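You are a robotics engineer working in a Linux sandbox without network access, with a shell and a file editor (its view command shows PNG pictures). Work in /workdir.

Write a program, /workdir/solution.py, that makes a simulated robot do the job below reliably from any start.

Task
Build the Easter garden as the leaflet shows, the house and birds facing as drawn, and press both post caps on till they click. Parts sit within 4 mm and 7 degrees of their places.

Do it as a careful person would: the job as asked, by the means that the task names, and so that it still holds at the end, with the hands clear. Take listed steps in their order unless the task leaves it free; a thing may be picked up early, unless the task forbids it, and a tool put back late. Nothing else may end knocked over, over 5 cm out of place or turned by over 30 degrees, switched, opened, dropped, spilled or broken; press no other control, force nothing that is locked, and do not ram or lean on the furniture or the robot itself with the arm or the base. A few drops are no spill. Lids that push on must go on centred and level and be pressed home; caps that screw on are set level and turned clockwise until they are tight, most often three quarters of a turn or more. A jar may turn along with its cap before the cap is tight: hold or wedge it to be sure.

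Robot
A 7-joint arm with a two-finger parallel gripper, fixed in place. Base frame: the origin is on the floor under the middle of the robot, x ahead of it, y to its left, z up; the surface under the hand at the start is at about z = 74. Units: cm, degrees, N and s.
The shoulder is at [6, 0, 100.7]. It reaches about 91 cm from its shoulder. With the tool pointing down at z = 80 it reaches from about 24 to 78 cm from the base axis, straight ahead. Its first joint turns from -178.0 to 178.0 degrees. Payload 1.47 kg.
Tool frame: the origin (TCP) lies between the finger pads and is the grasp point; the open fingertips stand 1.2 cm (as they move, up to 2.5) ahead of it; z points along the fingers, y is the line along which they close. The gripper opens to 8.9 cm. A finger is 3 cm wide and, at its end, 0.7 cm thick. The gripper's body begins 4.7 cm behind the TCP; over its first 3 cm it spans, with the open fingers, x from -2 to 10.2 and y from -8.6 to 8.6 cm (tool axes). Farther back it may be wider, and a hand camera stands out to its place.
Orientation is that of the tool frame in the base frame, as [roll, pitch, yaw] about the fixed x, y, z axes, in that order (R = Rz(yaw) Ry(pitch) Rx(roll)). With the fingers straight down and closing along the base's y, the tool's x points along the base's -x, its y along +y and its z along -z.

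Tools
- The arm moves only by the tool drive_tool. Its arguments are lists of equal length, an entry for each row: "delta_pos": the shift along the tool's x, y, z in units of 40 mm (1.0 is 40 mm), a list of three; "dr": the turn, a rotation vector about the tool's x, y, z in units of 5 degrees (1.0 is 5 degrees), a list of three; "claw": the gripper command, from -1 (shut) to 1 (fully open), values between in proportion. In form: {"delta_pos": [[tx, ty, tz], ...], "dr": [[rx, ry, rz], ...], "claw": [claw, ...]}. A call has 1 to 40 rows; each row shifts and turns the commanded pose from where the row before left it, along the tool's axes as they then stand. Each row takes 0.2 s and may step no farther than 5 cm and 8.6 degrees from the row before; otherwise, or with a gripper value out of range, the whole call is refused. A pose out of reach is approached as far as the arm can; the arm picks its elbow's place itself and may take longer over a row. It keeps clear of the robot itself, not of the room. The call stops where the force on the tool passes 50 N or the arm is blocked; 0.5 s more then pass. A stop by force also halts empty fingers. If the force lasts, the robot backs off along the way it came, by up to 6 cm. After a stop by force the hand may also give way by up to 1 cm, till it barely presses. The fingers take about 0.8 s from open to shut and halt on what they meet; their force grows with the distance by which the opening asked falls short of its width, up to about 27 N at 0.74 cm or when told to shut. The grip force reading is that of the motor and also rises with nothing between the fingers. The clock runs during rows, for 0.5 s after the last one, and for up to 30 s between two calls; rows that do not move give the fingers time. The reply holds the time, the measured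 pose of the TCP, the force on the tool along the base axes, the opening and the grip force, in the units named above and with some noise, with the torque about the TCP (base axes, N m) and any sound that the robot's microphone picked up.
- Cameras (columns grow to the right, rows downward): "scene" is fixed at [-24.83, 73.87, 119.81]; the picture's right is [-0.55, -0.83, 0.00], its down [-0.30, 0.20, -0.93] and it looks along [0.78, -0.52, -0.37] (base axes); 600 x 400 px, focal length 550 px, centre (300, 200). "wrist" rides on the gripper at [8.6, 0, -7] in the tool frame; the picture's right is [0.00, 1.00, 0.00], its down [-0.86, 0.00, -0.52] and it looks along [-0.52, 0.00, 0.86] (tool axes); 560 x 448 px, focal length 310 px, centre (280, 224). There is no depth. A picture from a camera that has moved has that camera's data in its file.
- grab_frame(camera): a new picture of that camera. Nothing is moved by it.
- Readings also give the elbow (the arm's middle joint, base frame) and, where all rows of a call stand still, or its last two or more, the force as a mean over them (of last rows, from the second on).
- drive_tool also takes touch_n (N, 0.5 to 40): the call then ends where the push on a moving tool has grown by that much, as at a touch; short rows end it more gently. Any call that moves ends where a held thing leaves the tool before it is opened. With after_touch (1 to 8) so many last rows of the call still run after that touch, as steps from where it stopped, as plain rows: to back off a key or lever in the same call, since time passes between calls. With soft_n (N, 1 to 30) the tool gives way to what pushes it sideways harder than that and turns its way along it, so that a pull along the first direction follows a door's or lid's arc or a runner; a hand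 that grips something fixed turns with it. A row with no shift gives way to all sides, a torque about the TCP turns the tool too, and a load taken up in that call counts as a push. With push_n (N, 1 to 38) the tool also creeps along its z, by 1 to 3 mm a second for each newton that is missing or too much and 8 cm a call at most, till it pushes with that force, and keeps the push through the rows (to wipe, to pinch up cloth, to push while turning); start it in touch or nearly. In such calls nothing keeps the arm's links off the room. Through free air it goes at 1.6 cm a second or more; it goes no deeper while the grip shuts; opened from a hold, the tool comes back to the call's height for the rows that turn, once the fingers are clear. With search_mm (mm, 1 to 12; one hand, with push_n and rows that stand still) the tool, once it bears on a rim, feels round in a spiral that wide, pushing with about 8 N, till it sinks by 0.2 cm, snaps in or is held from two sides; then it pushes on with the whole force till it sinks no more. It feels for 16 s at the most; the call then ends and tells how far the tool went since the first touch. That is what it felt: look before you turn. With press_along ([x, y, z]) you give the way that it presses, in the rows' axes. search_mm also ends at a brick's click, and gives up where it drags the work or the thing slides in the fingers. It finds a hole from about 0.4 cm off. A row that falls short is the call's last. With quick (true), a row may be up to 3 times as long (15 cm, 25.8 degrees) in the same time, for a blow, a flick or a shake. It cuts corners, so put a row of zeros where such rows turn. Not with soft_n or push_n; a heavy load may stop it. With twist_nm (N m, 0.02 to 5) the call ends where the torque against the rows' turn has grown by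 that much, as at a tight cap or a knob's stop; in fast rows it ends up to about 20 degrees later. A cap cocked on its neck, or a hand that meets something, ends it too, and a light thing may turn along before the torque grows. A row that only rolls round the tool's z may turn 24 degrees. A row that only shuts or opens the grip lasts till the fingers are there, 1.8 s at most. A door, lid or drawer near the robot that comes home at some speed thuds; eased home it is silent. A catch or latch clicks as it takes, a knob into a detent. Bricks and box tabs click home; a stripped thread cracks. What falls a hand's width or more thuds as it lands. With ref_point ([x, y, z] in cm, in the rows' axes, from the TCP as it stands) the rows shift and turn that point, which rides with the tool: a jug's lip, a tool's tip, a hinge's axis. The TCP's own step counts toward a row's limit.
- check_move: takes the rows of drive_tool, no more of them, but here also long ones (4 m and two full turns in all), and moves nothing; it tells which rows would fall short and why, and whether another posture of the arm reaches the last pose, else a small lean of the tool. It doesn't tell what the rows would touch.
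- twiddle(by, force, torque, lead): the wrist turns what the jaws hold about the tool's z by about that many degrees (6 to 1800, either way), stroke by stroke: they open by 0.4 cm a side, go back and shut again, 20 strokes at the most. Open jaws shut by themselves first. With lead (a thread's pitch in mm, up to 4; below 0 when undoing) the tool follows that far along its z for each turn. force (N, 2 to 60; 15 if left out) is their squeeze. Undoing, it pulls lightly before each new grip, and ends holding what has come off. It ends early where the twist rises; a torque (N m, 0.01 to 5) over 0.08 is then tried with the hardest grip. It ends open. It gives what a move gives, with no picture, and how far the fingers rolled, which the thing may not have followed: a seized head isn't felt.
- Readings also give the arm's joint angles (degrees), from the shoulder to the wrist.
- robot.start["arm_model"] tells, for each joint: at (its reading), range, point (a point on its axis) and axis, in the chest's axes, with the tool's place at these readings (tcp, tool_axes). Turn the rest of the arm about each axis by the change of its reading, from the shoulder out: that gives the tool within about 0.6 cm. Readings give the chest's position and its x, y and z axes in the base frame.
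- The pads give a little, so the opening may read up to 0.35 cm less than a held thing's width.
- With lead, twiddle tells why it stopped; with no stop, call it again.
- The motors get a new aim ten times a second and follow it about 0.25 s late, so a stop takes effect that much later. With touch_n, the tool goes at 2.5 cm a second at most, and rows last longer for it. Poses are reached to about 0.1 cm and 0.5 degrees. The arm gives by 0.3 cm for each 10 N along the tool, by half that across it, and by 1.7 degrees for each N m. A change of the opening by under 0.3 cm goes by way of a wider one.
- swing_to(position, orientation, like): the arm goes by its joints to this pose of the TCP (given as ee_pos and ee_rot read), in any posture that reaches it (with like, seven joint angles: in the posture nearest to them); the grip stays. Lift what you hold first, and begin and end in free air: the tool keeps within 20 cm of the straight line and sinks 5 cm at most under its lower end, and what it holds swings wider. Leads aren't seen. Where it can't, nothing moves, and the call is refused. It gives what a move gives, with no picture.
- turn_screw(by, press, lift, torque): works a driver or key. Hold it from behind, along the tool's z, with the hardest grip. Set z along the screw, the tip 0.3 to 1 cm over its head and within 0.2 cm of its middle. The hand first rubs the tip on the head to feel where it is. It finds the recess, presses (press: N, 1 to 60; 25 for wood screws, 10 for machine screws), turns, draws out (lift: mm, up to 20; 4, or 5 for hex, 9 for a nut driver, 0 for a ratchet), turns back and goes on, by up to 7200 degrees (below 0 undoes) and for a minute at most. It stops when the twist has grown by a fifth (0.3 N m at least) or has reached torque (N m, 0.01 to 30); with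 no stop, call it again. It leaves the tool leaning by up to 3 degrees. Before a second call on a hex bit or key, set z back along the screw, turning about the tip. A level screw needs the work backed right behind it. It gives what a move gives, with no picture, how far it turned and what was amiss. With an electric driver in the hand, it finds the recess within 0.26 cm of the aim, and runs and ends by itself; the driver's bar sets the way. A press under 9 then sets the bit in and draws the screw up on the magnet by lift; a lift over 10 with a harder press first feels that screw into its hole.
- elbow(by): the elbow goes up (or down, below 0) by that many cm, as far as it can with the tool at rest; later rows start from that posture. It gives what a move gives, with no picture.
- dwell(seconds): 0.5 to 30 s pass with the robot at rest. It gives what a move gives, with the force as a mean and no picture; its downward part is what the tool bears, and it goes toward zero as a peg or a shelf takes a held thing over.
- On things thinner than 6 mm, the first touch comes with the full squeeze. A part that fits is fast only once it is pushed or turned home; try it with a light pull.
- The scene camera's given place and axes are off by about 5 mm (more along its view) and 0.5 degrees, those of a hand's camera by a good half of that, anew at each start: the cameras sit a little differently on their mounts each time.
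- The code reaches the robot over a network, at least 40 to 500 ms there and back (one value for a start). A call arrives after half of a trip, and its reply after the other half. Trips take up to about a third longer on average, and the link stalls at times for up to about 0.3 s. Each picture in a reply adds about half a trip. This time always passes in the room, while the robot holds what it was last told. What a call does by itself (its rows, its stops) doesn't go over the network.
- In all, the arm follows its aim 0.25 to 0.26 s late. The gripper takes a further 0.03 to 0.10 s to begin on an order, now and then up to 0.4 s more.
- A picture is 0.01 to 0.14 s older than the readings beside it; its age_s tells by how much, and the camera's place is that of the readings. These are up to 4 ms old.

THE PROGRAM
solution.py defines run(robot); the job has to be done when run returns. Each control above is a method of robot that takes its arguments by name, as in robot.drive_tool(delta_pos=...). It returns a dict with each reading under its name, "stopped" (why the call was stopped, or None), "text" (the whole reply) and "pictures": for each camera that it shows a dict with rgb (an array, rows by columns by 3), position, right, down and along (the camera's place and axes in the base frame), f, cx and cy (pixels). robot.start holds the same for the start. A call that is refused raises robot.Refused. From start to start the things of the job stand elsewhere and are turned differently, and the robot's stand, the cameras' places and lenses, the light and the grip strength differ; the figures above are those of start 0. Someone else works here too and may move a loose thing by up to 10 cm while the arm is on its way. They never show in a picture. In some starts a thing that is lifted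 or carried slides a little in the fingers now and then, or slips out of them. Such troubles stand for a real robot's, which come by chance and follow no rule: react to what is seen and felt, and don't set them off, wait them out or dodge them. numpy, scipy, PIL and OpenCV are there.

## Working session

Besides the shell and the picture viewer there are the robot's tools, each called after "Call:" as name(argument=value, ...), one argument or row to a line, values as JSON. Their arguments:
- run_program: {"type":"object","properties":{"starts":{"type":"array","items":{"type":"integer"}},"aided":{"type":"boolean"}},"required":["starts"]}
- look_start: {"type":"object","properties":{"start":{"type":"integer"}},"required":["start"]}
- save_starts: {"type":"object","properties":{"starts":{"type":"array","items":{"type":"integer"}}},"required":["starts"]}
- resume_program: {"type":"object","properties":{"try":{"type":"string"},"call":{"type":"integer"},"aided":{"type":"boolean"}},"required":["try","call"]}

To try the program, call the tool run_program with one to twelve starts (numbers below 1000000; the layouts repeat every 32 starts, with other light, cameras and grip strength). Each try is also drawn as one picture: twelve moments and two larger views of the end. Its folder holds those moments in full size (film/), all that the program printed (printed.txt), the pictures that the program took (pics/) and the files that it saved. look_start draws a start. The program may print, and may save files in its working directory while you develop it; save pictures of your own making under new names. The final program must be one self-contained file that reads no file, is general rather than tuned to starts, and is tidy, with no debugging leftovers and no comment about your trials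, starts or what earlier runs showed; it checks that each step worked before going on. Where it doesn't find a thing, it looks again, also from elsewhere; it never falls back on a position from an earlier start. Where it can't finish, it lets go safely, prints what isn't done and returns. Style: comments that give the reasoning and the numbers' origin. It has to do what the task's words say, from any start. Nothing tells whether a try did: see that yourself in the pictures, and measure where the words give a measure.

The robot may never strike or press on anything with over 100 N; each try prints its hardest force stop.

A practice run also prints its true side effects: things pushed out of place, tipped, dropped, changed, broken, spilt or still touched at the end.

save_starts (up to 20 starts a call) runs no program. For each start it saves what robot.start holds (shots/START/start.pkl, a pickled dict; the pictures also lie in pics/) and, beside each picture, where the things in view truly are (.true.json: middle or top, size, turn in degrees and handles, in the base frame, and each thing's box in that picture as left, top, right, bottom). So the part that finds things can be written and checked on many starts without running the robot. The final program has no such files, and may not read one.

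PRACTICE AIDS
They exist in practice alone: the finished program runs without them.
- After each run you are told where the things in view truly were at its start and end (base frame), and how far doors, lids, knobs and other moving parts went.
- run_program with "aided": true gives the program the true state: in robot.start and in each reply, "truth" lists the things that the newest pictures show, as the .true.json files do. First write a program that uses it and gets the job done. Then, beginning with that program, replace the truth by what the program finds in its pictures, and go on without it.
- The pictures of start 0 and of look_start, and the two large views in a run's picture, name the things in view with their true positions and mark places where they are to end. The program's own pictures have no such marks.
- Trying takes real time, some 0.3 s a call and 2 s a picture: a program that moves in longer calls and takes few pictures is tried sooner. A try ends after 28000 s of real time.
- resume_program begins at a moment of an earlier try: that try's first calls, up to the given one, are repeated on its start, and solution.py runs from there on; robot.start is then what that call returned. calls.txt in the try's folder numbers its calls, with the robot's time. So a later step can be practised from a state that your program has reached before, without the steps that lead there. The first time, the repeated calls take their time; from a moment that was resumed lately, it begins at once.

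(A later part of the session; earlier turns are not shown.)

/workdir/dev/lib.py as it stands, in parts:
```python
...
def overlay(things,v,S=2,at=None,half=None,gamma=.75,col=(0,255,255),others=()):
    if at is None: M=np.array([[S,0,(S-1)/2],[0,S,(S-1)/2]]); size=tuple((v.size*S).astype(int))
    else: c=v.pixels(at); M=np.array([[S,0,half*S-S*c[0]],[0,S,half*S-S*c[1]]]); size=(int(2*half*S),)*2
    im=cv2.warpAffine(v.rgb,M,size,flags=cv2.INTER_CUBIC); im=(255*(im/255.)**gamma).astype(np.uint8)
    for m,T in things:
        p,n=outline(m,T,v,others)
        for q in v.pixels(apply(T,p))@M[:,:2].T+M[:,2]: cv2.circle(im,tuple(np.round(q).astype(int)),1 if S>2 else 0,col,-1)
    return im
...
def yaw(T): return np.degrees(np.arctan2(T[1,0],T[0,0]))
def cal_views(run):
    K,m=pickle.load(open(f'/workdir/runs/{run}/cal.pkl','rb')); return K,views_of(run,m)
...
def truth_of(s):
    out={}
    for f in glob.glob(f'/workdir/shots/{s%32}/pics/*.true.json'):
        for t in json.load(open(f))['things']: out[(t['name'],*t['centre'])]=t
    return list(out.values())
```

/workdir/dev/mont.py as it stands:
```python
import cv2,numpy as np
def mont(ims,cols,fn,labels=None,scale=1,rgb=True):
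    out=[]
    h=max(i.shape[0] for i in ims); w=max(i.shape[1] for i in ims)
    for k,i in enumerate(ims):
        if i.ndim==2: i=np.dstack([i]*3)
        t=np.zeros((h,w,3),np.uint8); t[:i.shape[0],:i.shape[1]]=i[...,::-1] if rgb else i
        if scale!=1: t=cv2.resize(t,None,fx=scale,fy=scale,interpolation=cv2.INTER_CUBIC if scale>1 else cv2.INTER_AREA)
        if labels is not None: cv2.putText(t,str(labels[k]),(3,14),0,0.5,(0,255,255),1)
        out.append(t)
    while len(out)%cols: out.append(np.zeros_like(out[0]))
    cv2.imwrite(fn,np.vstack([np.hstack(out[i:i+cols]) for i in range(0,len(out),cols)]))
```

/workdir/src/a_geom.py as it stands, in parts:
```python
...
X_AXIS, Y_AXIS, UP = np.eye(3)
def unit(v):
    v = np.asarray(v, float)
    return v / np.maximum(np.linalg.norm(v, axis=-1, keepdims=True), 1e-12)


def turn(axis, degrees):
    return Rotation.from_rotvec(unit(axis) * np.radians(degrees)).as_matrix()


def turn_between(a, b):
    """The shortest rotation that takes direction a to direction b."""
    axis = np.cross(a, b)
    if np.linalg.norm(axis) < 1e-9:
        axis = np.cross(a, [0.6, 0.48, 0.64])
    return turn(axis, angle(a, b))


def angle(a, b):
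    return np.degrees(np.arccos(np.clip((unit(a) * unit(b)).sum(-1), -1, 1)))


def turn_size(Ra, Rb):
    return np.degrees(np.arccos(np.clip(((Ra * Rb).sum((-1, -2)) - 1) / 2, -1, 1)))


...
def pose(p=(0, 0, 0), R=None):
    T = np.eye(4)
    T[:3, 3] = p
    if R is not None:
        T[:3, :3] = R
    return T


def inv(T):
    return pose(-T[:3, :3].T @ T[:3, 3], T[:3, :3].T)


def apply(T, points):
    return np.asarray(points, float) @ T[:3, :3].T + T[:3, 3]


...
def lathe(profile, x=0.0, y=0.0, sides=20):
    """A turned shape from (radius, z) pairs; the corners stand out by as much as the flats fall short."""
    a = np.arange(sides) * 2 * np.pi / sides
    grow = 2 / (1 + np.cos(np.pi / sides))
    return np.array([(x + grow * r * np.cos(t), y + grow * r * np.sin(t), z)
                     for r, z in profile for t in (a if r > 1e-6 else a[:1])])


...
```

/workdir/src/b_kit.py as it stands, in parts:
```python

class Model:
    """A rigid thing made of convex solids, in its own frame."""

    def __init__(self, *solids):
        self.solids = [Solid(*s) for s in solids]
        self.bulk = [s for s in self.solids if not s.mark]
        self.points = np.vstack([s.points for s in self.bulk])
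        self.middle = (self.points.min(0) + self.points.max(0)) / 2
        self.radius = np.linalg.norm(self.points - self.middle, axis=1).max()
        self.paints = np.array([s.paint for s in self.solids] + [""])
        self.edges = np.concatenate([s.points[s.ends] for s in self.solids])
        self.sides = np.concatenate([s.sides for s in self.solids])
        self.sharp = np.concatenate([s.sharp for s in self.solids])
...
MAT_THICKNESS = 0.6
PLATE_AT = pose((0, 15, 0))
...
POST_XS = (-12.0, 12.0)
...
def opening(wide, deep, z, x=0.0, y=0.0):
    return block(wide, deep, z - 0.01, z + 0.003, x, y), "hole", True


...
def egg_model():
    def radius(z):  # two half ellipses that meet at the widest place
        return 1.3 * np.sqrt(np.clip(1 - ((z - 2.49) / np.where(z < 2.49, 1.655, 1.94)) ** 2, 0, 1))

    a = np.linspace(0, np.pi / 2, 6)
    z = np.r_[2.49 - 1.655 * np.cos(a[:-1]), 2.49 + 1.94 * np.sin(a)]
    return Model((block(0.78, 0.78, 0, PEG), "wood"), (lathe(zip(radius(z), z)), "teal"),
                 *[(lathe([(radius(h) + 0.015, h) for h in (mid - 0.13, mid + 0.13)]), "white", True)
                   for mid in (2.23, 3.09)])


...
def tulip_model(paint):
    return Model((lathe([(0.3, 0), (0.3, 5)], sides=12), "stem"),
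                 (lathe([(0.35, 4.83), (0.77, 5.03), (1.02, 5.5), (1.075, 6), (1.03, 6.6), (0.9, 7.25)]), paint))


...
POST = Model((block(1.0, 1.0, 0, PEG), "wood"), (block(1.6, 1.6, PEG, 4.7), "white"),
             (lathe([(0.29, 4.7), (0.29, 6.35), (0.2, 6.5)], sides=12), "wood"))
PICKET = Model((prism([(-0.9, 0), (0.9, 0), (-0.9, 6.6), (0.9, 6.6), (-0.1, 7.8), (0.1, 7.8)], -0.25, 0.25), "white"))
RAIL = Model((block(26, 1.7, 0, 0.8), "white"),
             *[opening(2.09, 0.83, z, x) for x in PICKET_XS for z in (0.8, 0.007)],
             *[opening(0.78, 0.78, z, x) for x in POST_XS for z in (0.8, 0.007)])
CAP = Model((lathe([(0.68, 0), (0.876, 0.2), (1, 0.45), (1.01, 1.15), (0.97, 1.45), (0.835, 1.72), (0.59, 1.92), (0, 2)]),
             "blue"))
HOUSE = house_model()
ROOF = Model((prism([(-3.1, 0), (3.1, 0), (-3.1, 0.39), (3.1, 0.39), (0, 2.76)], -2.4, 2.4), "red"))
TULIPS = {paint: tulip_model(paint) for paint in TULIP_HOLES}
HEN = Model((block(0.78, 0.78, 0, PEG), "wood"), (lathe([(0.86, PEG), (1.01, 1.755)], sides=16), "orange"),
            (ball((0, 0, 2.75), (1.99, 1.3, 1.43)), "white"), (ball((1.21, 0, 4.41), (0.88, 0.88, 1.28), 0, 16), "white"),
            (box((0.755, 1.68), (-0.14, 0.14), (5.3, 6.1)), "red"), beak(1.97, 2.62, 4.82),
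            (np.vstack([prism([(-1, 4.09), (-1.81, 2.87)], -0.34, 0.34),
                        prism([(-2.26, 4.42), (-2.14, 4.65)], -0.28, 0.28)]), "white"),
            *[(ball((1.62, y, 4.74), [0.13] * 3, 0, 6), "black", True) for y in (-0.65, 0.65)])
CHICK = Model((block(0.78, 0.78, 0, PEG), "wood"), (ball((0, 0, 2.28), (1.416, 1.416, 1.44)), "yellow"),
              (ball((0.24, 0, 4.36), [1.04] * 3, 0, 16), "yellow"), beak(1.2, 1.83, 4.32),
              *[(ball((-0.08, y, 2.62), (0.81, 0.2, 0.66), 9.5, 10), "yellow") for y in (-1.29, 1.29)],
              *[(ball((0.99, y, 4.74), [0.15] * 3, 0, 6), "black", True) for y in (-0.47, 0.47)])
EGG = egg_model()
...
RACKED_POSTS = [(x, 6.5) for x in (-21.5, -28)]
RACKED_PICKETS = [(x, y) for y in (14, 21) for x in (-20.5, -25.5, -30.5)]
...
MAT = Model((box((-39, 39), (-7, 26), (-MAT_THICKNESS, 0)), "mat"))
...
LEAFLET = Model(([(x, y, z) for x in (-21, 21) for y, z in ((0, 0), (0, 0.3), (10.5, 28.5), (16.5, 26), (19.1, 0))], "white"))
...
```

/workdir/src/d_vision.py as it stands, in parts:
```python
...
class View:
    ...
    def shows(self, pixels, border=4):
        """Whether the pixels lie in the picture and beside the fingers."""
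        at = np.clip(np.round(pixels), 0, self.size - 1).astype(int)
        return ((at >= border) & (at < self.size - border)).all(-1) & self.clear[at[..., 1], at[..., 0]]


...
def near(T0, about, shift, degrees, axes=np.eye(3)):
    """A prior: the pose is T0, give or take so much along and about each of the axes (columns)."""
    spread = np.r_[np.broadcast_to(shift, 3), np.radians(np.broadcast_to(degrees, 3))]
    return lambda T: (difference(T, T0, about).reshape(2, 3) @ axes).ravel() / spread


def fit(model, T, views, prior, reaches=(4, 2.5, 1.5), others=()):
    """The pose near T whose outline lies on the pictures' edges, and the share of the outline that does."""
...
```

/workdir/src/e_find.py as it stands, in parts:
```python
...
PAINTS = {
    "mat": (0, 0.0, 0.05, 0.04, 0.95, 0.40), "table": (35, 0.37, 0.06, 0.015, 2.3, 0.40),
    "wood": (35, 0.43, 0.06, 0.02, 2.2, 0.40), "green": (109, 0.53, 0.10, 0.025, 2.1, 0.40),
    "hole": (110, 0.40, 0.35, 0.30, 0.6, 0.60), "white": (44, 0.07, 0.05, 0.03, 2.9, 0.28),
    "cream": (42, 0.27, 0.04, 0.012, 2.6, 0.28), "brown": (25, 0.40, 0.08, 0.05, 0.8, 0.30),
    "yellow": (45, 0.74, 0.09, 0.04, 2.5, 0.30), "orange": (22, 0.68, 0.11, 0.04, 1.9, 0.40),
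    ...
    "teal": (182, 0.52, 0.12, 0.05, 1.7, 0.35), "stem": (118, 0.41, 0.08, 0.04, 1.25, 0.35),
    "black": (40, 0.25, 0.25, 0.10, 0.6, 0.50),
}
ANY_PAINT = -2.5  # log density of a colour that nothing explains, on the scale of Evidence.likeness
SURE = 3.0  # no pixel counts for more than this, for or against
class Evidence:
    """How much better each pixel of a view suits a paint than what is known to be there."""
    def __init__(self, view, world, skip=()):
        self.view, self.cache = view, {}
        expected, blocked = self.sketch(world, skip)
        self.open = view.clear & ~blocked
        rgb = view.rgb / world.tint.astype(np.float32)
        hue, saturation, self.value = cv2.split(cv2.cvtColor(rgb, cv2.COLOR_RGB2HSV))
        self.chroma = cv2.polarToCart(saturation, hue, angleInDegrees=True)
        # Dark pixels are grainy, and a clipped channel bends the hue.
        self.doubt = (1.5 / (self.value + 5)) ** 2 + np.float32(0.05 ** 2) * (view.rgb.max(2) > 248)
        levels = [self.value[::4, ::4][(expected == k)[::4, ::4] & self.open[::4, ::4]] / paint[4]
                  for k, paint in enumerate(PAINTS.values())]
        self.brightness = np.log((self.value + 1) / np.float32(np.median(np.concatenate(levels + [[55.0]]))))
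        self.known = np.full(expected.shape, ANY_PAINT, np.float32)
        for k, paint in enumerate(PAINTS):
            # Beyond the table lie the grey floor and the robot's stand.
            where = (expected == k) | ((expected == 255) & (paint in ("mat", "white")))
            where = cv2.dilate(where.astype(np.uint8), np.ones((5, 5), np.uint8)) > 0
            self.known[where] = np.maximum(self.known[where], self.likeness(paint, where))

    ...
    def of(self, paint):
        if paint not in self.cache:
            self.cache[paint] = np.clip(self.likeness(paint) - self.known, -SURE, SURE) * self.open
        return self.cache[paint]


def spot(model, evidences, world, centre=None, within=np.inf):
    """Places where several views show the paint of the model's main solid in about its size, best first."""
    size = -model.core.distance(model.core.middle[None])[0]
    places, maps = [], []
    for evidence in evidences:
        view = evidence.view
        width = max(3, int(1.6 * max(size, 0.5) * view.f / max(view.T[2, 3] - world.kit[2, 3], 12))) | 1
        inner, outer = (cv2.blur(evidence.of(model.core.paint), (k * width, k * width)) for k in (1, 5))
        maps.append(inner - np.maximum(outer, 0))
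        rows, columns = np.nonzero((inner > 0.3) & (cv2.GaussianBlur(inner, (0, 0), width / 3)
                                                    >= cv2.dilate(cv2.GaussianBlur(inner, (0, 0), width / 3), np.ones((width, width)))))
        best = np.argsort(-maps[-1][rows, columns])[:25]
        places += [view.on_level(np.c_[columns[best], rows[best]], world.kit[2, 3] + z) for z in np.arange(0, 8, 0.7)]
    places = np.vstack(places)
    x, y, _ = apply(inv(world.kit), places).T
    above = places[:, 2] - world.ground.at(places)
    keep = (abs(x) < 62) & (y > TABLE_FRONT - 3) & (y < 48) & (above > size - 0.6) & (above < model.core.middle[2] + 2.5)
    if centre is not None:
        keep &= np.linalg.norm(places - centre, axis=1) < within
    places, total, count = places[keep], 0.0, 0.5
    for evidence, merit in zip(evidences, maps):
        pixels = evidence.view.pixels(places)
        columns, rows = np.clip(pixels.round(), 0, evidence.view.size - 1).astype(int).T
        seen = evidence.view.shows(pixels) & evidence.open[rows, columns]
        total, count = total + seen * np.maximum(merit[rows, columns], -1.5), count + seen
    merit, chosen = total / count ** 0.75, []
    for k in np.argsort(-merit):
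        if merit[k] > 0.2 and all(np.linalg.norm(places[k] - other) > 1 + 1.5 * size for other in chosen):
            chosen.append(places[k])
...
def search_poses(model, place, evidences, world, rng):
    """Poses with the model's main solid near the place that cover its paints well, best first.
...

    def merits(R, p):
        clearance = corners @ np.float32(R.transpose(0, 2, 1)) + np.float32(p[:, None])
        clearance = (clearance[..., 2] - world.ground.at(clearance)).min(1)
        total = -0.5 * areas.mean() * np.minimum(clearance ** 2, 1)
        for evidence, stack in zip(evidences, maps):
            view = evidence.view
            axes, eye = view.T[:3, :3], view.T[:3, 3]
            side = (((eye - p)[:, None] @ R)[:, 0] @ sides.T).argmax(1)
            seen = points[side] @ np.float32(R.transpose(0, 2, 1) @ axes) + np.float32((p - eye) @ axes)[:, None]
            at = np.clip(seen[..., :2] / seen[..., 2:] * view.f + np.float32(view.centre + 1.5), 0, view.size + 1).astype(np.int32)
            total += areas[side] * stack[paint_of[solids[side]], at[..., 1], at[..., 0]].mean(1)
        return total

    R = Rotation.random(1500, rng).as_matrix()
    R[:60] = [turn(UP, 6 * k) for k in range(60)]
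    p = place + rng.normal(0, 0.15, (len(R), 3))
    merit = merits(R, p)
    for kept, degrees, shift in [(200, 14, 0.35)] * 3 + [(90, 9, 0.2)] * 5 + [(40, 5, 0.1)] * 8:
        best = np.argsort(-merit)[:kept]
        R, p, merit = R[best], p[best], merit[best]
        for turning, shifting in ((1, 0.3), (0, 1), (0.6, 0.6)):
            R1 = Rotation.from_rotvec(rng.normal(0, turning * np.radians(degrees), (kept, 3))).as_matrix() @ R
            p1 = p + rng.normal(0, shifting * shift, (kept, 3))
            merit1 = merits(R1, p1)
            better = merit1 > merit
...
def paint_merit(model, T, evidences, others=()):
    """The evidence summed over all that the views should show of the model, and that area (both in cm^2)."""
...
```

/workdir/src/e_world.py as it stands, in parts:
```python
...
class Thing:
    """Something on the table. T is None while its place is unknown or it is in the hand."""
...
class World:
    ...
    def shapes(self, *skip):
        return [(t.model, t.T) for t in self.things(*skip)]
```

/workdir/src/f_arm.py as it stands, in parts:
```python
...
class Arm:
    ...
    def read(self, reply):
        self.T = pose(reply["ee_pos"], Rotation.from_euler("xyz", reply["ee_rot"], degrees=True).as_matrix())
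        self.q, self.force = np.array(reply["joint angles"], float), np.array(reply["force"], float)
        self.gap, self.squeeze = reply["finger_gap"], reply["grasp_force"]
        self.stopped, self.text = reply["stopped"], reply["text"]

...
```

View /workdir/v/a.png

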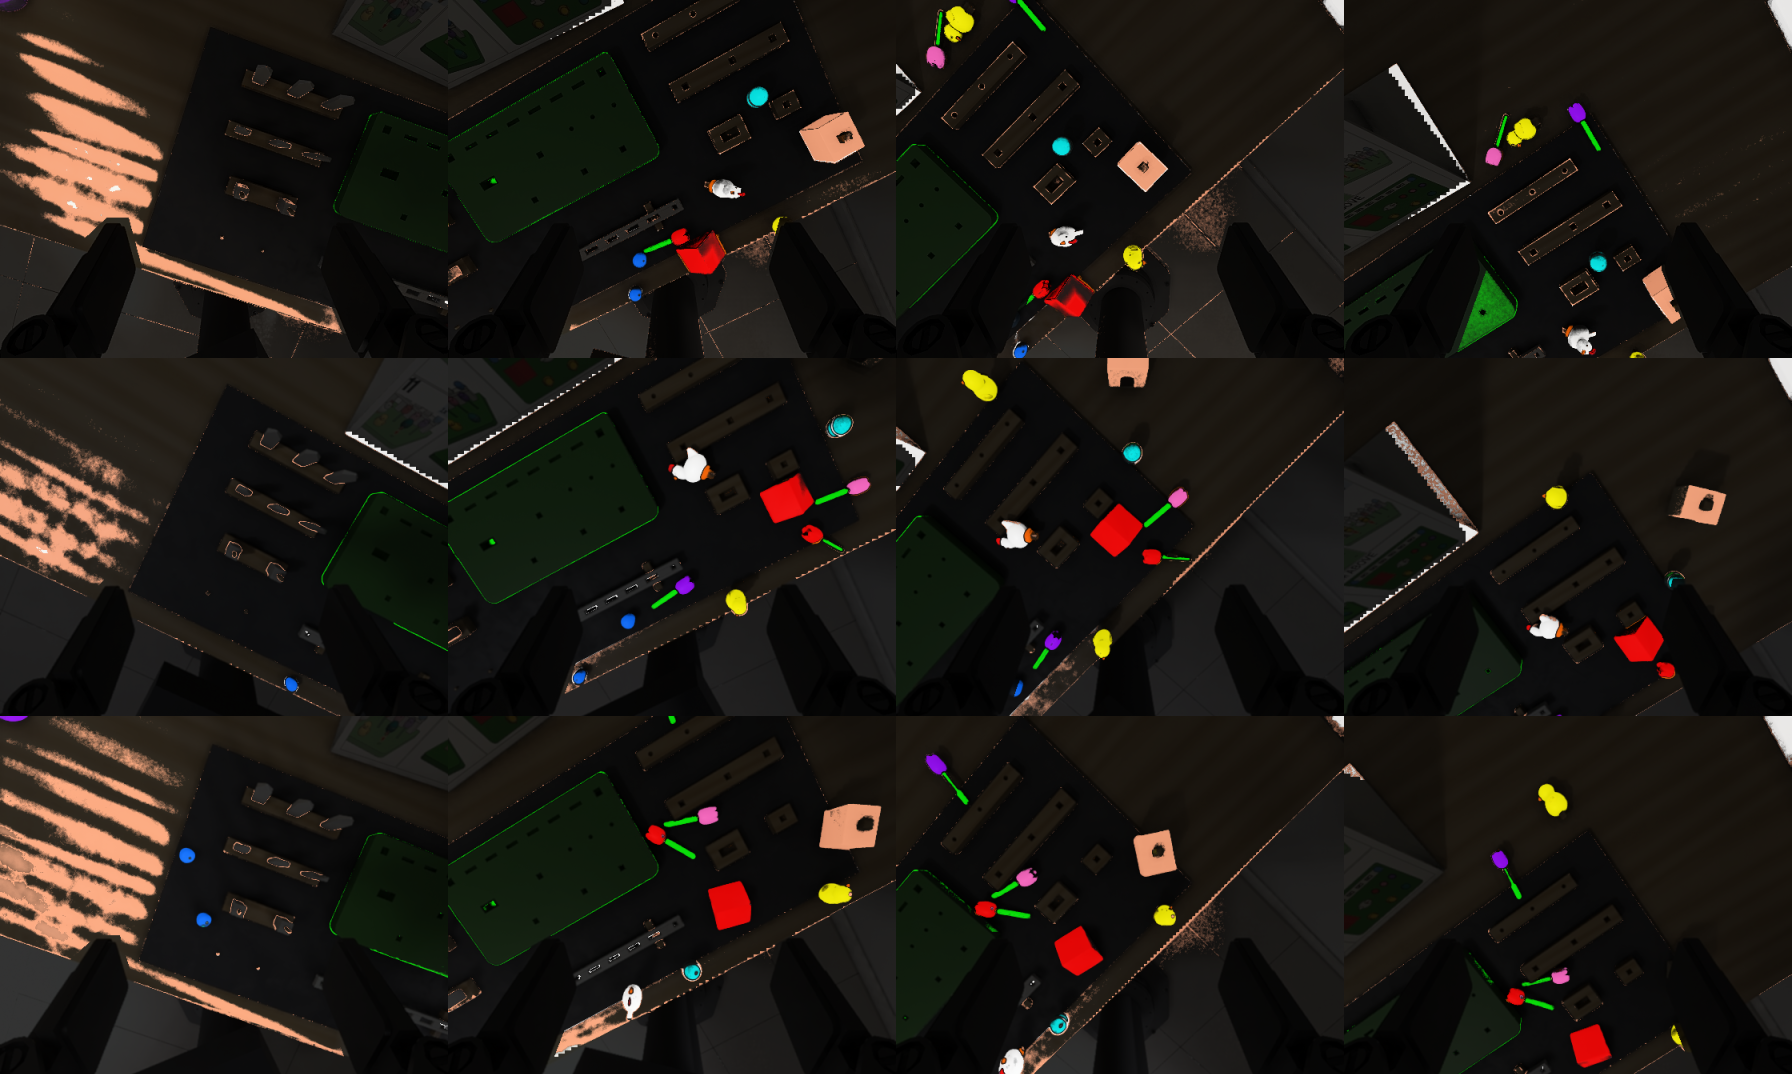

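```bash
cd /workdir; python3 - <<'EOF'
s=open('src/b_kit.py').read()
s=s.replace('''    """A rigid thing made of convex solids, in its own frame."""

    def __init__(self, *solids):
''','''    """A rigid thing made of convex solids, in its own frame. It looks the same in `ways` turns about z."""

    def __init__(self, *solids, ways=1):
        self.round = ways == ROUND
        self.symmetries = [pose(R=turn(UP, 360 * k / ways)) for k in range(ways)]
''')
s=s.replace('''

class Model:''','''

ROUND = 24  # so many turns stand for all those of a round part


class Model:''')
s=s.replace('''for mid in (2.23, 3.09)])''','''for mid in (2.23, 3.09)], ways=4)''')
s=s.replace('''(0.9, 7.25)]), paint))''','''(0.9, 7.25)]), paint),
                 ways=ROUND)''')
s=s.replace('''(0.2, 6.5)], sides=12), "wood"))''','''(0.2, 6.5)], sides=12), "wood"), ways=4)''')
s=s.replace('''-0.25, 0.25), "white"))''','''-0.25, 0.25), "white"),
               ways=2)''')
s=s.replace('''for x in POST_XS for z in (0.8, 0.007)])''','''for x in POST_XS for z in (0.8, 0.007)], ways=2)''')
s=s.replace('''             "blue"))''','''             "blue"), (lathe([(0.3, -0.003), (0.3, 0.01)], sides=12), "hole", True), ways=ROUND)''')
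s=s.replace('''-2.4, 2.4), "red"))''','''-2.4, 2.4), "red"), opening(1.03, 1.03, 0.007), ways=2)''')
open('src/b_kit.py','w').write(s)
s=open('src/e_find.py').read()
s=s.replace('''    "black": (40, 0.25, 0.25, 0.10, 0.6, 0.50),''','''    "black": (40, 0.25, 0.25, 0.10, 0.6, 0.50), "glare": (37, 0.27, 0.06, 0.02, 3.8, 0.15),''')
s=s.replace('''            # Beyond the table lie the grey floor and the robot's stand.
            where = (expected == k) | ((expected == 255) & (paint in ("mat", "white")))
''','''            # Beyond the table (255) lie the grey floor and the robot's stand; the table may shine.
            also = {"mat": 255, "white": 255, "glare": list(PAINTS).index("table")}.get(paint, k)
            where = (expected == k) | (expected == also)
''')
s=s.replace('''        rows, columns = np.nonzero((inner > 0.3) & (cv2.GaussianBlur(inner, (0, 0), width / 3)
                                                    >= cv2.dilate(cv2.GaussianBlur(inner, (0, 0), width / 3), np.ones((width, width)))))
''','''        smooth = cv2.GaussianBlur(inner, (0, 0), width / 3)
        rows, columns = np.nonzero((inner > 0.3) & (smooth >= cv2.dilate(smooth, np.ones((width, width), np.uint8))))
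''')
s=s.replace('''    places, total, count = places[keep], 0.0, 0.5
''','''    places, total, count = places[keep], -0.03 * abs(above[keep] - size), 0.5  # in doubt, it lies on the ground
''')
s=s.replace('''    def merits(R, p):
        clearance = corners @ np.float32(R.transpose(0, 2, 1)) + np.float32(p[:, None])
        clearance = (clearance[..., 2] - world.ground.at(clearance)).min(1)
        total = -0.5 * areas.mean() * np.minimum(clearance ** 2, 1)
''','''    def clearance(R, p):
        outer = corners @ np.float32(R.transpose(0, 2, 1)) + np.float32(p[:, None])
        return (outer[..., 2] - world.ground.at(outer)).min(1)

    def merits(R, p):
        total = -0.5 * areas.mean() * np.minimum(clearance(R, p) ** 2, 1)
''')
s=s.replace('''    R[:60] = [turn(UP, 6 * k) for k in range(60)]
    p = place + rng.normal(0, 0.15, (len(R), 3))
''','''    R[:120] = [turn(UP, 3 * k) for k in range(120)]
    p = place + rng.normal(0, 0.15, (len(R), 3))
    sight = unit(sum(unit(e.view.T[:3, 3] - place) for e in evidences) + 0.3 * UP)
    p[::2] -= np.outer(clearance(R[::2], p[::2]) / sight[2], sight)  # half of them start on the ground
''')
s+='''

def differ(model, T, other):
    """How far two poses of a model are apart (cm, degrees), leaving out turns that change nothing."""
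    turned = angle(T[:3, 2], other[:3, 2]) if model.round else min(turn_size((T @ S)[:3, :3], other[:3, :3]) for S in model.symmetries)
    return np.linalg.norm(apply(T, model.middle) - apply(other, model.middle)), turned


class Sighting:
    """A pose fitted to some views, and how well their edges and paints bear it out."""

    def __init__(self, model, T, evidences, others, prior=None, reaches=(4, 2.5, 1.5)):
        prior = prior or near(T, model.middle, 0.5, 15)
        self.T, self.support = fit(model, T, [e.view for e in evidences], prior, reaches, others)
        paint, self.area = paint_merit(model, self.T, evidences, others)
        self.paint = paint / max(self.area, 1e-6)
        self.merit = paint + SURE * self.support * self.area

    @property
    def holds(self):
        return self.support > 0.45 and self.paint > 0.3


def recognise(model, place, evidences, world, others, rng, thorough):
    """The best sighting of a model near a place."""
    evidences = [e for e in evidences if e.view.shows(e.view.pixels(place), -20)] or evidences
    others = [(m, T) for m, T in others if m is not MAT]
    guesses = []
    for T in search_poses(model, place, evidences, world, rng):
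        if len(guesses) < 4 and all(differ(model, T, guess)[1] > 25 for guess in guesses):
            guesses.append(T)
    best = max((Sighting(model, T, evidences, others) for T in guesses), key=lambda s: s.merit)
    if thorough:
        # A beak, a door or a peg is too small to steer the search, so try the poses that differ only in those.
        def turned(R):
            return best.T @ pose(model.core.middle) @ pose(R=R) @ pose(-model.core.middle)

        tumbled = [turned(R) for R in Rotation.create_group("O").as_matrix() if R[2, 2] < 0.5]
        tumbled.sort(key=lambda T: -paint_merit(model, T, evidences, others)[0])
        spun = [] if model.round else [turned(turn(UP, a)) for a in np.arange(22.5, 360 / len(model.symmetries) - 1, 22.5)]
        best = max([best] + [Sighting(model, T, evidences, others) for T in tumbled[:4] + spun], key=lambda s: s.merit)
        best = Sighting(model, best.T, evidences, others, reaches=(2, 1.5, 1.5))
    if angle(best.T[:3, 2], UP) < 12:
        # A part that stands on level ground is plumb, which the pictures of a round one hardly tell.
        middle = apply(best.T, model.middle)
        R = turn_between(best.T[:3, 2], UP) @ best.T[:3, :3]
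        T = pose(middle - R @ model.middle, R)
        plumb = Sighting(model, T, evidences, others, near(T, model.middle, 0.5, (0.01, 0.01, 15)), (2.5, 1.5))
        if plumb.merit > best.merit - 0.12 * best.area:
            best = plumb
    return best


def find_leaflet(evidences, world, rng):
    """The pose at which the leaflet's face covers what isn't table, and the ground before it is bare."""
    face = [(x, 0.5 + 0.44 * up, 0.9 * up) for x in (-20.3, -14, -7, 0, 7, 14, 20.3) for up in (0.2, 1, 3, 8)]
    bare = [(x, -0.6, 0) for x in np.linspace(-20, 20, 14)] + [(x, y, 0) for x in (-21.8, 21.8, -24, 24) for y in (0, 0.5, 1)]
    points, sign = np.array(face + bare), np.r_[np.ones(len(face)), -np.ones(len(bare))]
    maps = [cv2.blur(np.where(e.known == ANY_PAINT, SURE, e.of("white")) * e.open, (3, 3)) for e in evidences]
    tries = rng.uniform((-25, 22, -25), (25, 45, 25), (6000, 3))
    for spread in (1.5, 1, 0.6, 0.3, 0.15):
        turns = Rotation.from_rotvec(np.outer(np.radians(tries[:, 2]), UP)).as_matrix()
        placed = apply(world.kit, points @ turns.transpose(0, 2, 1) + np.c_[tries[:, :2], np.full(len(tries), -MAT_THICKNESS)][:, None])
        merit = 0.0
        for evidence, strange in zip(evidences, maps):
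            pixels = evidence.view.pixels(placed)
            at = np.clip(pixels.round(), 0, evidence.view.size - 1).astype(int)
            merit = merit + (strange[at[..., 1], at[..., 0]] * evidence.view.shows(pixels)) @ sign
        best = tries[np.argsort(-merit)[:20]]
        tries = np.repeat(best, 40, 0) + rng.normal(0, spread, (800, 3))
    return world.kit @ pose((*best[0, :2], -MAT_THICKNESS), turn(UP, best[0, 2]))
'''
open('src/e_find.py','w').write(s)
EOF
cd dev; cat >> lib.py <<'EOF'
NAMES={'hen house':HOUSE,'hen house roof':ROOF,'wooden hen':HEN,'peg chick':CHICK,'garden egg':EGG,'post cap':CAP,'fence picket':PICKET,'fence post':POST,'fence rail':RAIL}
def vs_truth(m,T,truth):
    c=apply(T,m.middle); cand=[t for t in truth if NAMES.get(t['name'])is m or ('tulip' in t['name'] and m in TULIPS.values())]
    cand=[t for t in cand if np.linalg.norm(t['centre']-c)<4]
    tilt=angle(T[:3,2],UP)
    if not cand: return f'tilt {tilt:.0f}'
    t=min(cand,key=lambda t:np.linalg.norm(t['centre']-c)); per=360/len(m.symmetries)
    y=yaw(T)+90*(m is CHICK) if not m.round else np.degrees(np.arctan2(T[1,2],T[0,2]))+90
    if m.round: per=360
    return f"d {np.round(c-t['centre'],2)} tilt {tilt:.0f}/{t['tilt']} dyaw {(y-t['yaw']+per/2)%per-per/2:.1f}"
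EOF
cat > t9.py <<'EOF'
from lib import *
rng=np.random.default_rng(0); ims=[]
for s in map(int,sys.argv[1:]):
    K,vs=cal_views(f'008_start{s}'); W=World(K@PLATE_AT,vs); t0=time.time(); tr=truth_of(s)
    W.parts=[Thing('post',POST,K@pose((*p,.2))) for p in RACKED_POSTS]+[Thing('picket',PICKET,K@pose((*p,.1))) for p in RACKED_PICKETS]+[Thing('rail',RAIL,K@pose((0,0,.8)))]
    W.leaflet.T=find_leaflet([Evidence(v,W) for v in vs],W,rng); L=inv(K)@W.leaflet.T; print(s,'leaflet',L[:2,3],yaw(L),time.time()-t0)
    for name,m in [('roof',ROOF),('house',HOUSE),('hen',HEN),('chick',CHICK),('chick',CHICK),('egg',EGG),('cap',CAP),('cap',CAP)]+list(TULIPS.items()):
        t0=time.time(); ev=[Evidence(v,W) for v in vs]; c=spot(m,ev,W); t1=time.time()
        if not c: print('  ',name,'none'); continue
        b=recognise(m,c[0],ev,W,W.shapes(),rng,False); W.parts.append(Thing(name,m,b.T))
        print(f'   {name:6s}',apply(inv(K)@b.T,m.middle).round(1),f'sup {b.support:.2f} paint {b.paint:.1f} area {b.area:.0f}',vs_truth(m,b.T,tr),f'{t1-t0:.1f} {time.time()-t1:.1f}s')
    ims+=[overlay([(p.model,p.T) for p in W.parts]+[(LEAFLET,W.leaflet.T)],vs[k],1.5) for k in (-3,-1)]
mont(ims,2,'../v/a.png')
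EOF
python3 t9.py 3 5
```

```text
3 leaflet [-0.139 27.73 ] 0.8048596934338209 0.42813587188720703
   roof   [30.9  1.   1.4] sup 0.93 paint 2.7 area 157 d [-0.05  0.01  0.01] tilt 0/0 dyaw 0.5 0.2 0.2s
   house  [47.4 14.4  2.8] sup 0.92 paint 1.4 area 148 d [-0.03 -0.   -0.03] tilt 1/0 dyaw -0.2 0.2 0.4s
   hen    [20.8 10.8  1.3] sup 0.83 paint 2.5 area 98 d [-0.11 -0.05 -0.  ] tilt 90/90 dyaw -0.3 0.2 0.5s
   chick  [17.6 -8.6  2.1] sup 0.92 paint 2.4 area 41 tilt 0 0.2 0.3s
   chick  [32.8 25.9  2.7] sup 0.80 paint 2.6 area 48 d [-0.05 -0.03  0.01] tilt 0/0 dyaw -11.6 0.2 0.3s
   egg    [39.9  6.6  1.6] sup 0.86 paint 0.8 area 36 tilt 0 0.2 0.4s
   cap    [ 2.1 -4.2  1. ] sup 0.89 paint 2.3 area 22 tilt 0 0.2 0.4s
   cap    [-9.5 -8.9  0.4] sup 0.96 paint 1.1 area 22 tilt 0 0.2 0.3s
   red    [33.  -7.2  0.5] sup 0.79 paint 2.1 area 43 d [-0.02  0.07 -0.  ] tilt 77/78 dyaw 1.8 0.2 0.2s
   pink   [37.7 -1.9  0.4] sup 0.93 paint 2.5 area 23 d [-0.09  0.04  0.04] tilt 87/89 dyaw 0.7 0.2 0.2s
   purple [ 9.7 -3.8  0.7] sup 0.72 paint 2.3 area 38 d [-0.11 -0.1   0.05] tilt 82/83 dyaw -0.1 0.2 0.3s
5 leaflet [-2.013 31.542] 6.833176551692929 0.4659404754638672
   roof   [13.9 -6.   1.3] sup 0.85 paint 2.1 area 81 d [ 0.03  0.08 -0.05] tilt 0/0 dyaw 0.1 0.2 0.1s
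   house  [31.7 -2.1  3.3] sup 0.95 paint 2.3 area 191 d [-0.01  0.06 -0.05] tilt 0/0 dyaw 0.3 0.3 0.3s
   hen    [25.4 31.5  2.4] sup 0.85 paint 1.8 area 59 d [-0.02  0.02 -0.05] tilt 0/0 dyaw -0.1 0.3 0.4s
   chick  [23.1 -5.2  2.7] sup 0.89 paint 2.4 area 49 tilt 0 0.3 0.3s
   chick  [45.8  9.1  2.1] sup 0.79 paint 2.5 area 55 d [-0.05  0.05  0.03] tilt 0/0 dyaw -13.8 0.3 0.3s
   egg    [26.6  9.7  1.3] sup 0.94 paint 1.4 area 57 tilt 86 0.3 0.4s
   cap    [ 1.5 -8.8  0.5] sup 0.99 paint 0.5 area 17 tilt 47 0.3 0.2s
   cap    [-26.6   2.5   0.7] sup 0.92 paint 2.2 area 4 tilt 84 0.3 0.1s
   red    [37.9 26.4  8.3] sup 0.65 paint -0.2 area 10 tilt 134 0.3 0.2s
   pink   [19.   7.6  0.8] sup 0.87 paint 2.8 area 42 d [-0.06  0.07  0.1 ] tilt 84/83 dyaw 1.0 0.3 0.2s
   purple [31.6  9.   0.7] sup 0.86 paint 2.4 area 44 d [0.04 0.1  0.04] tilt 83/83 dyaw -5.4 0.3 0.2s
```

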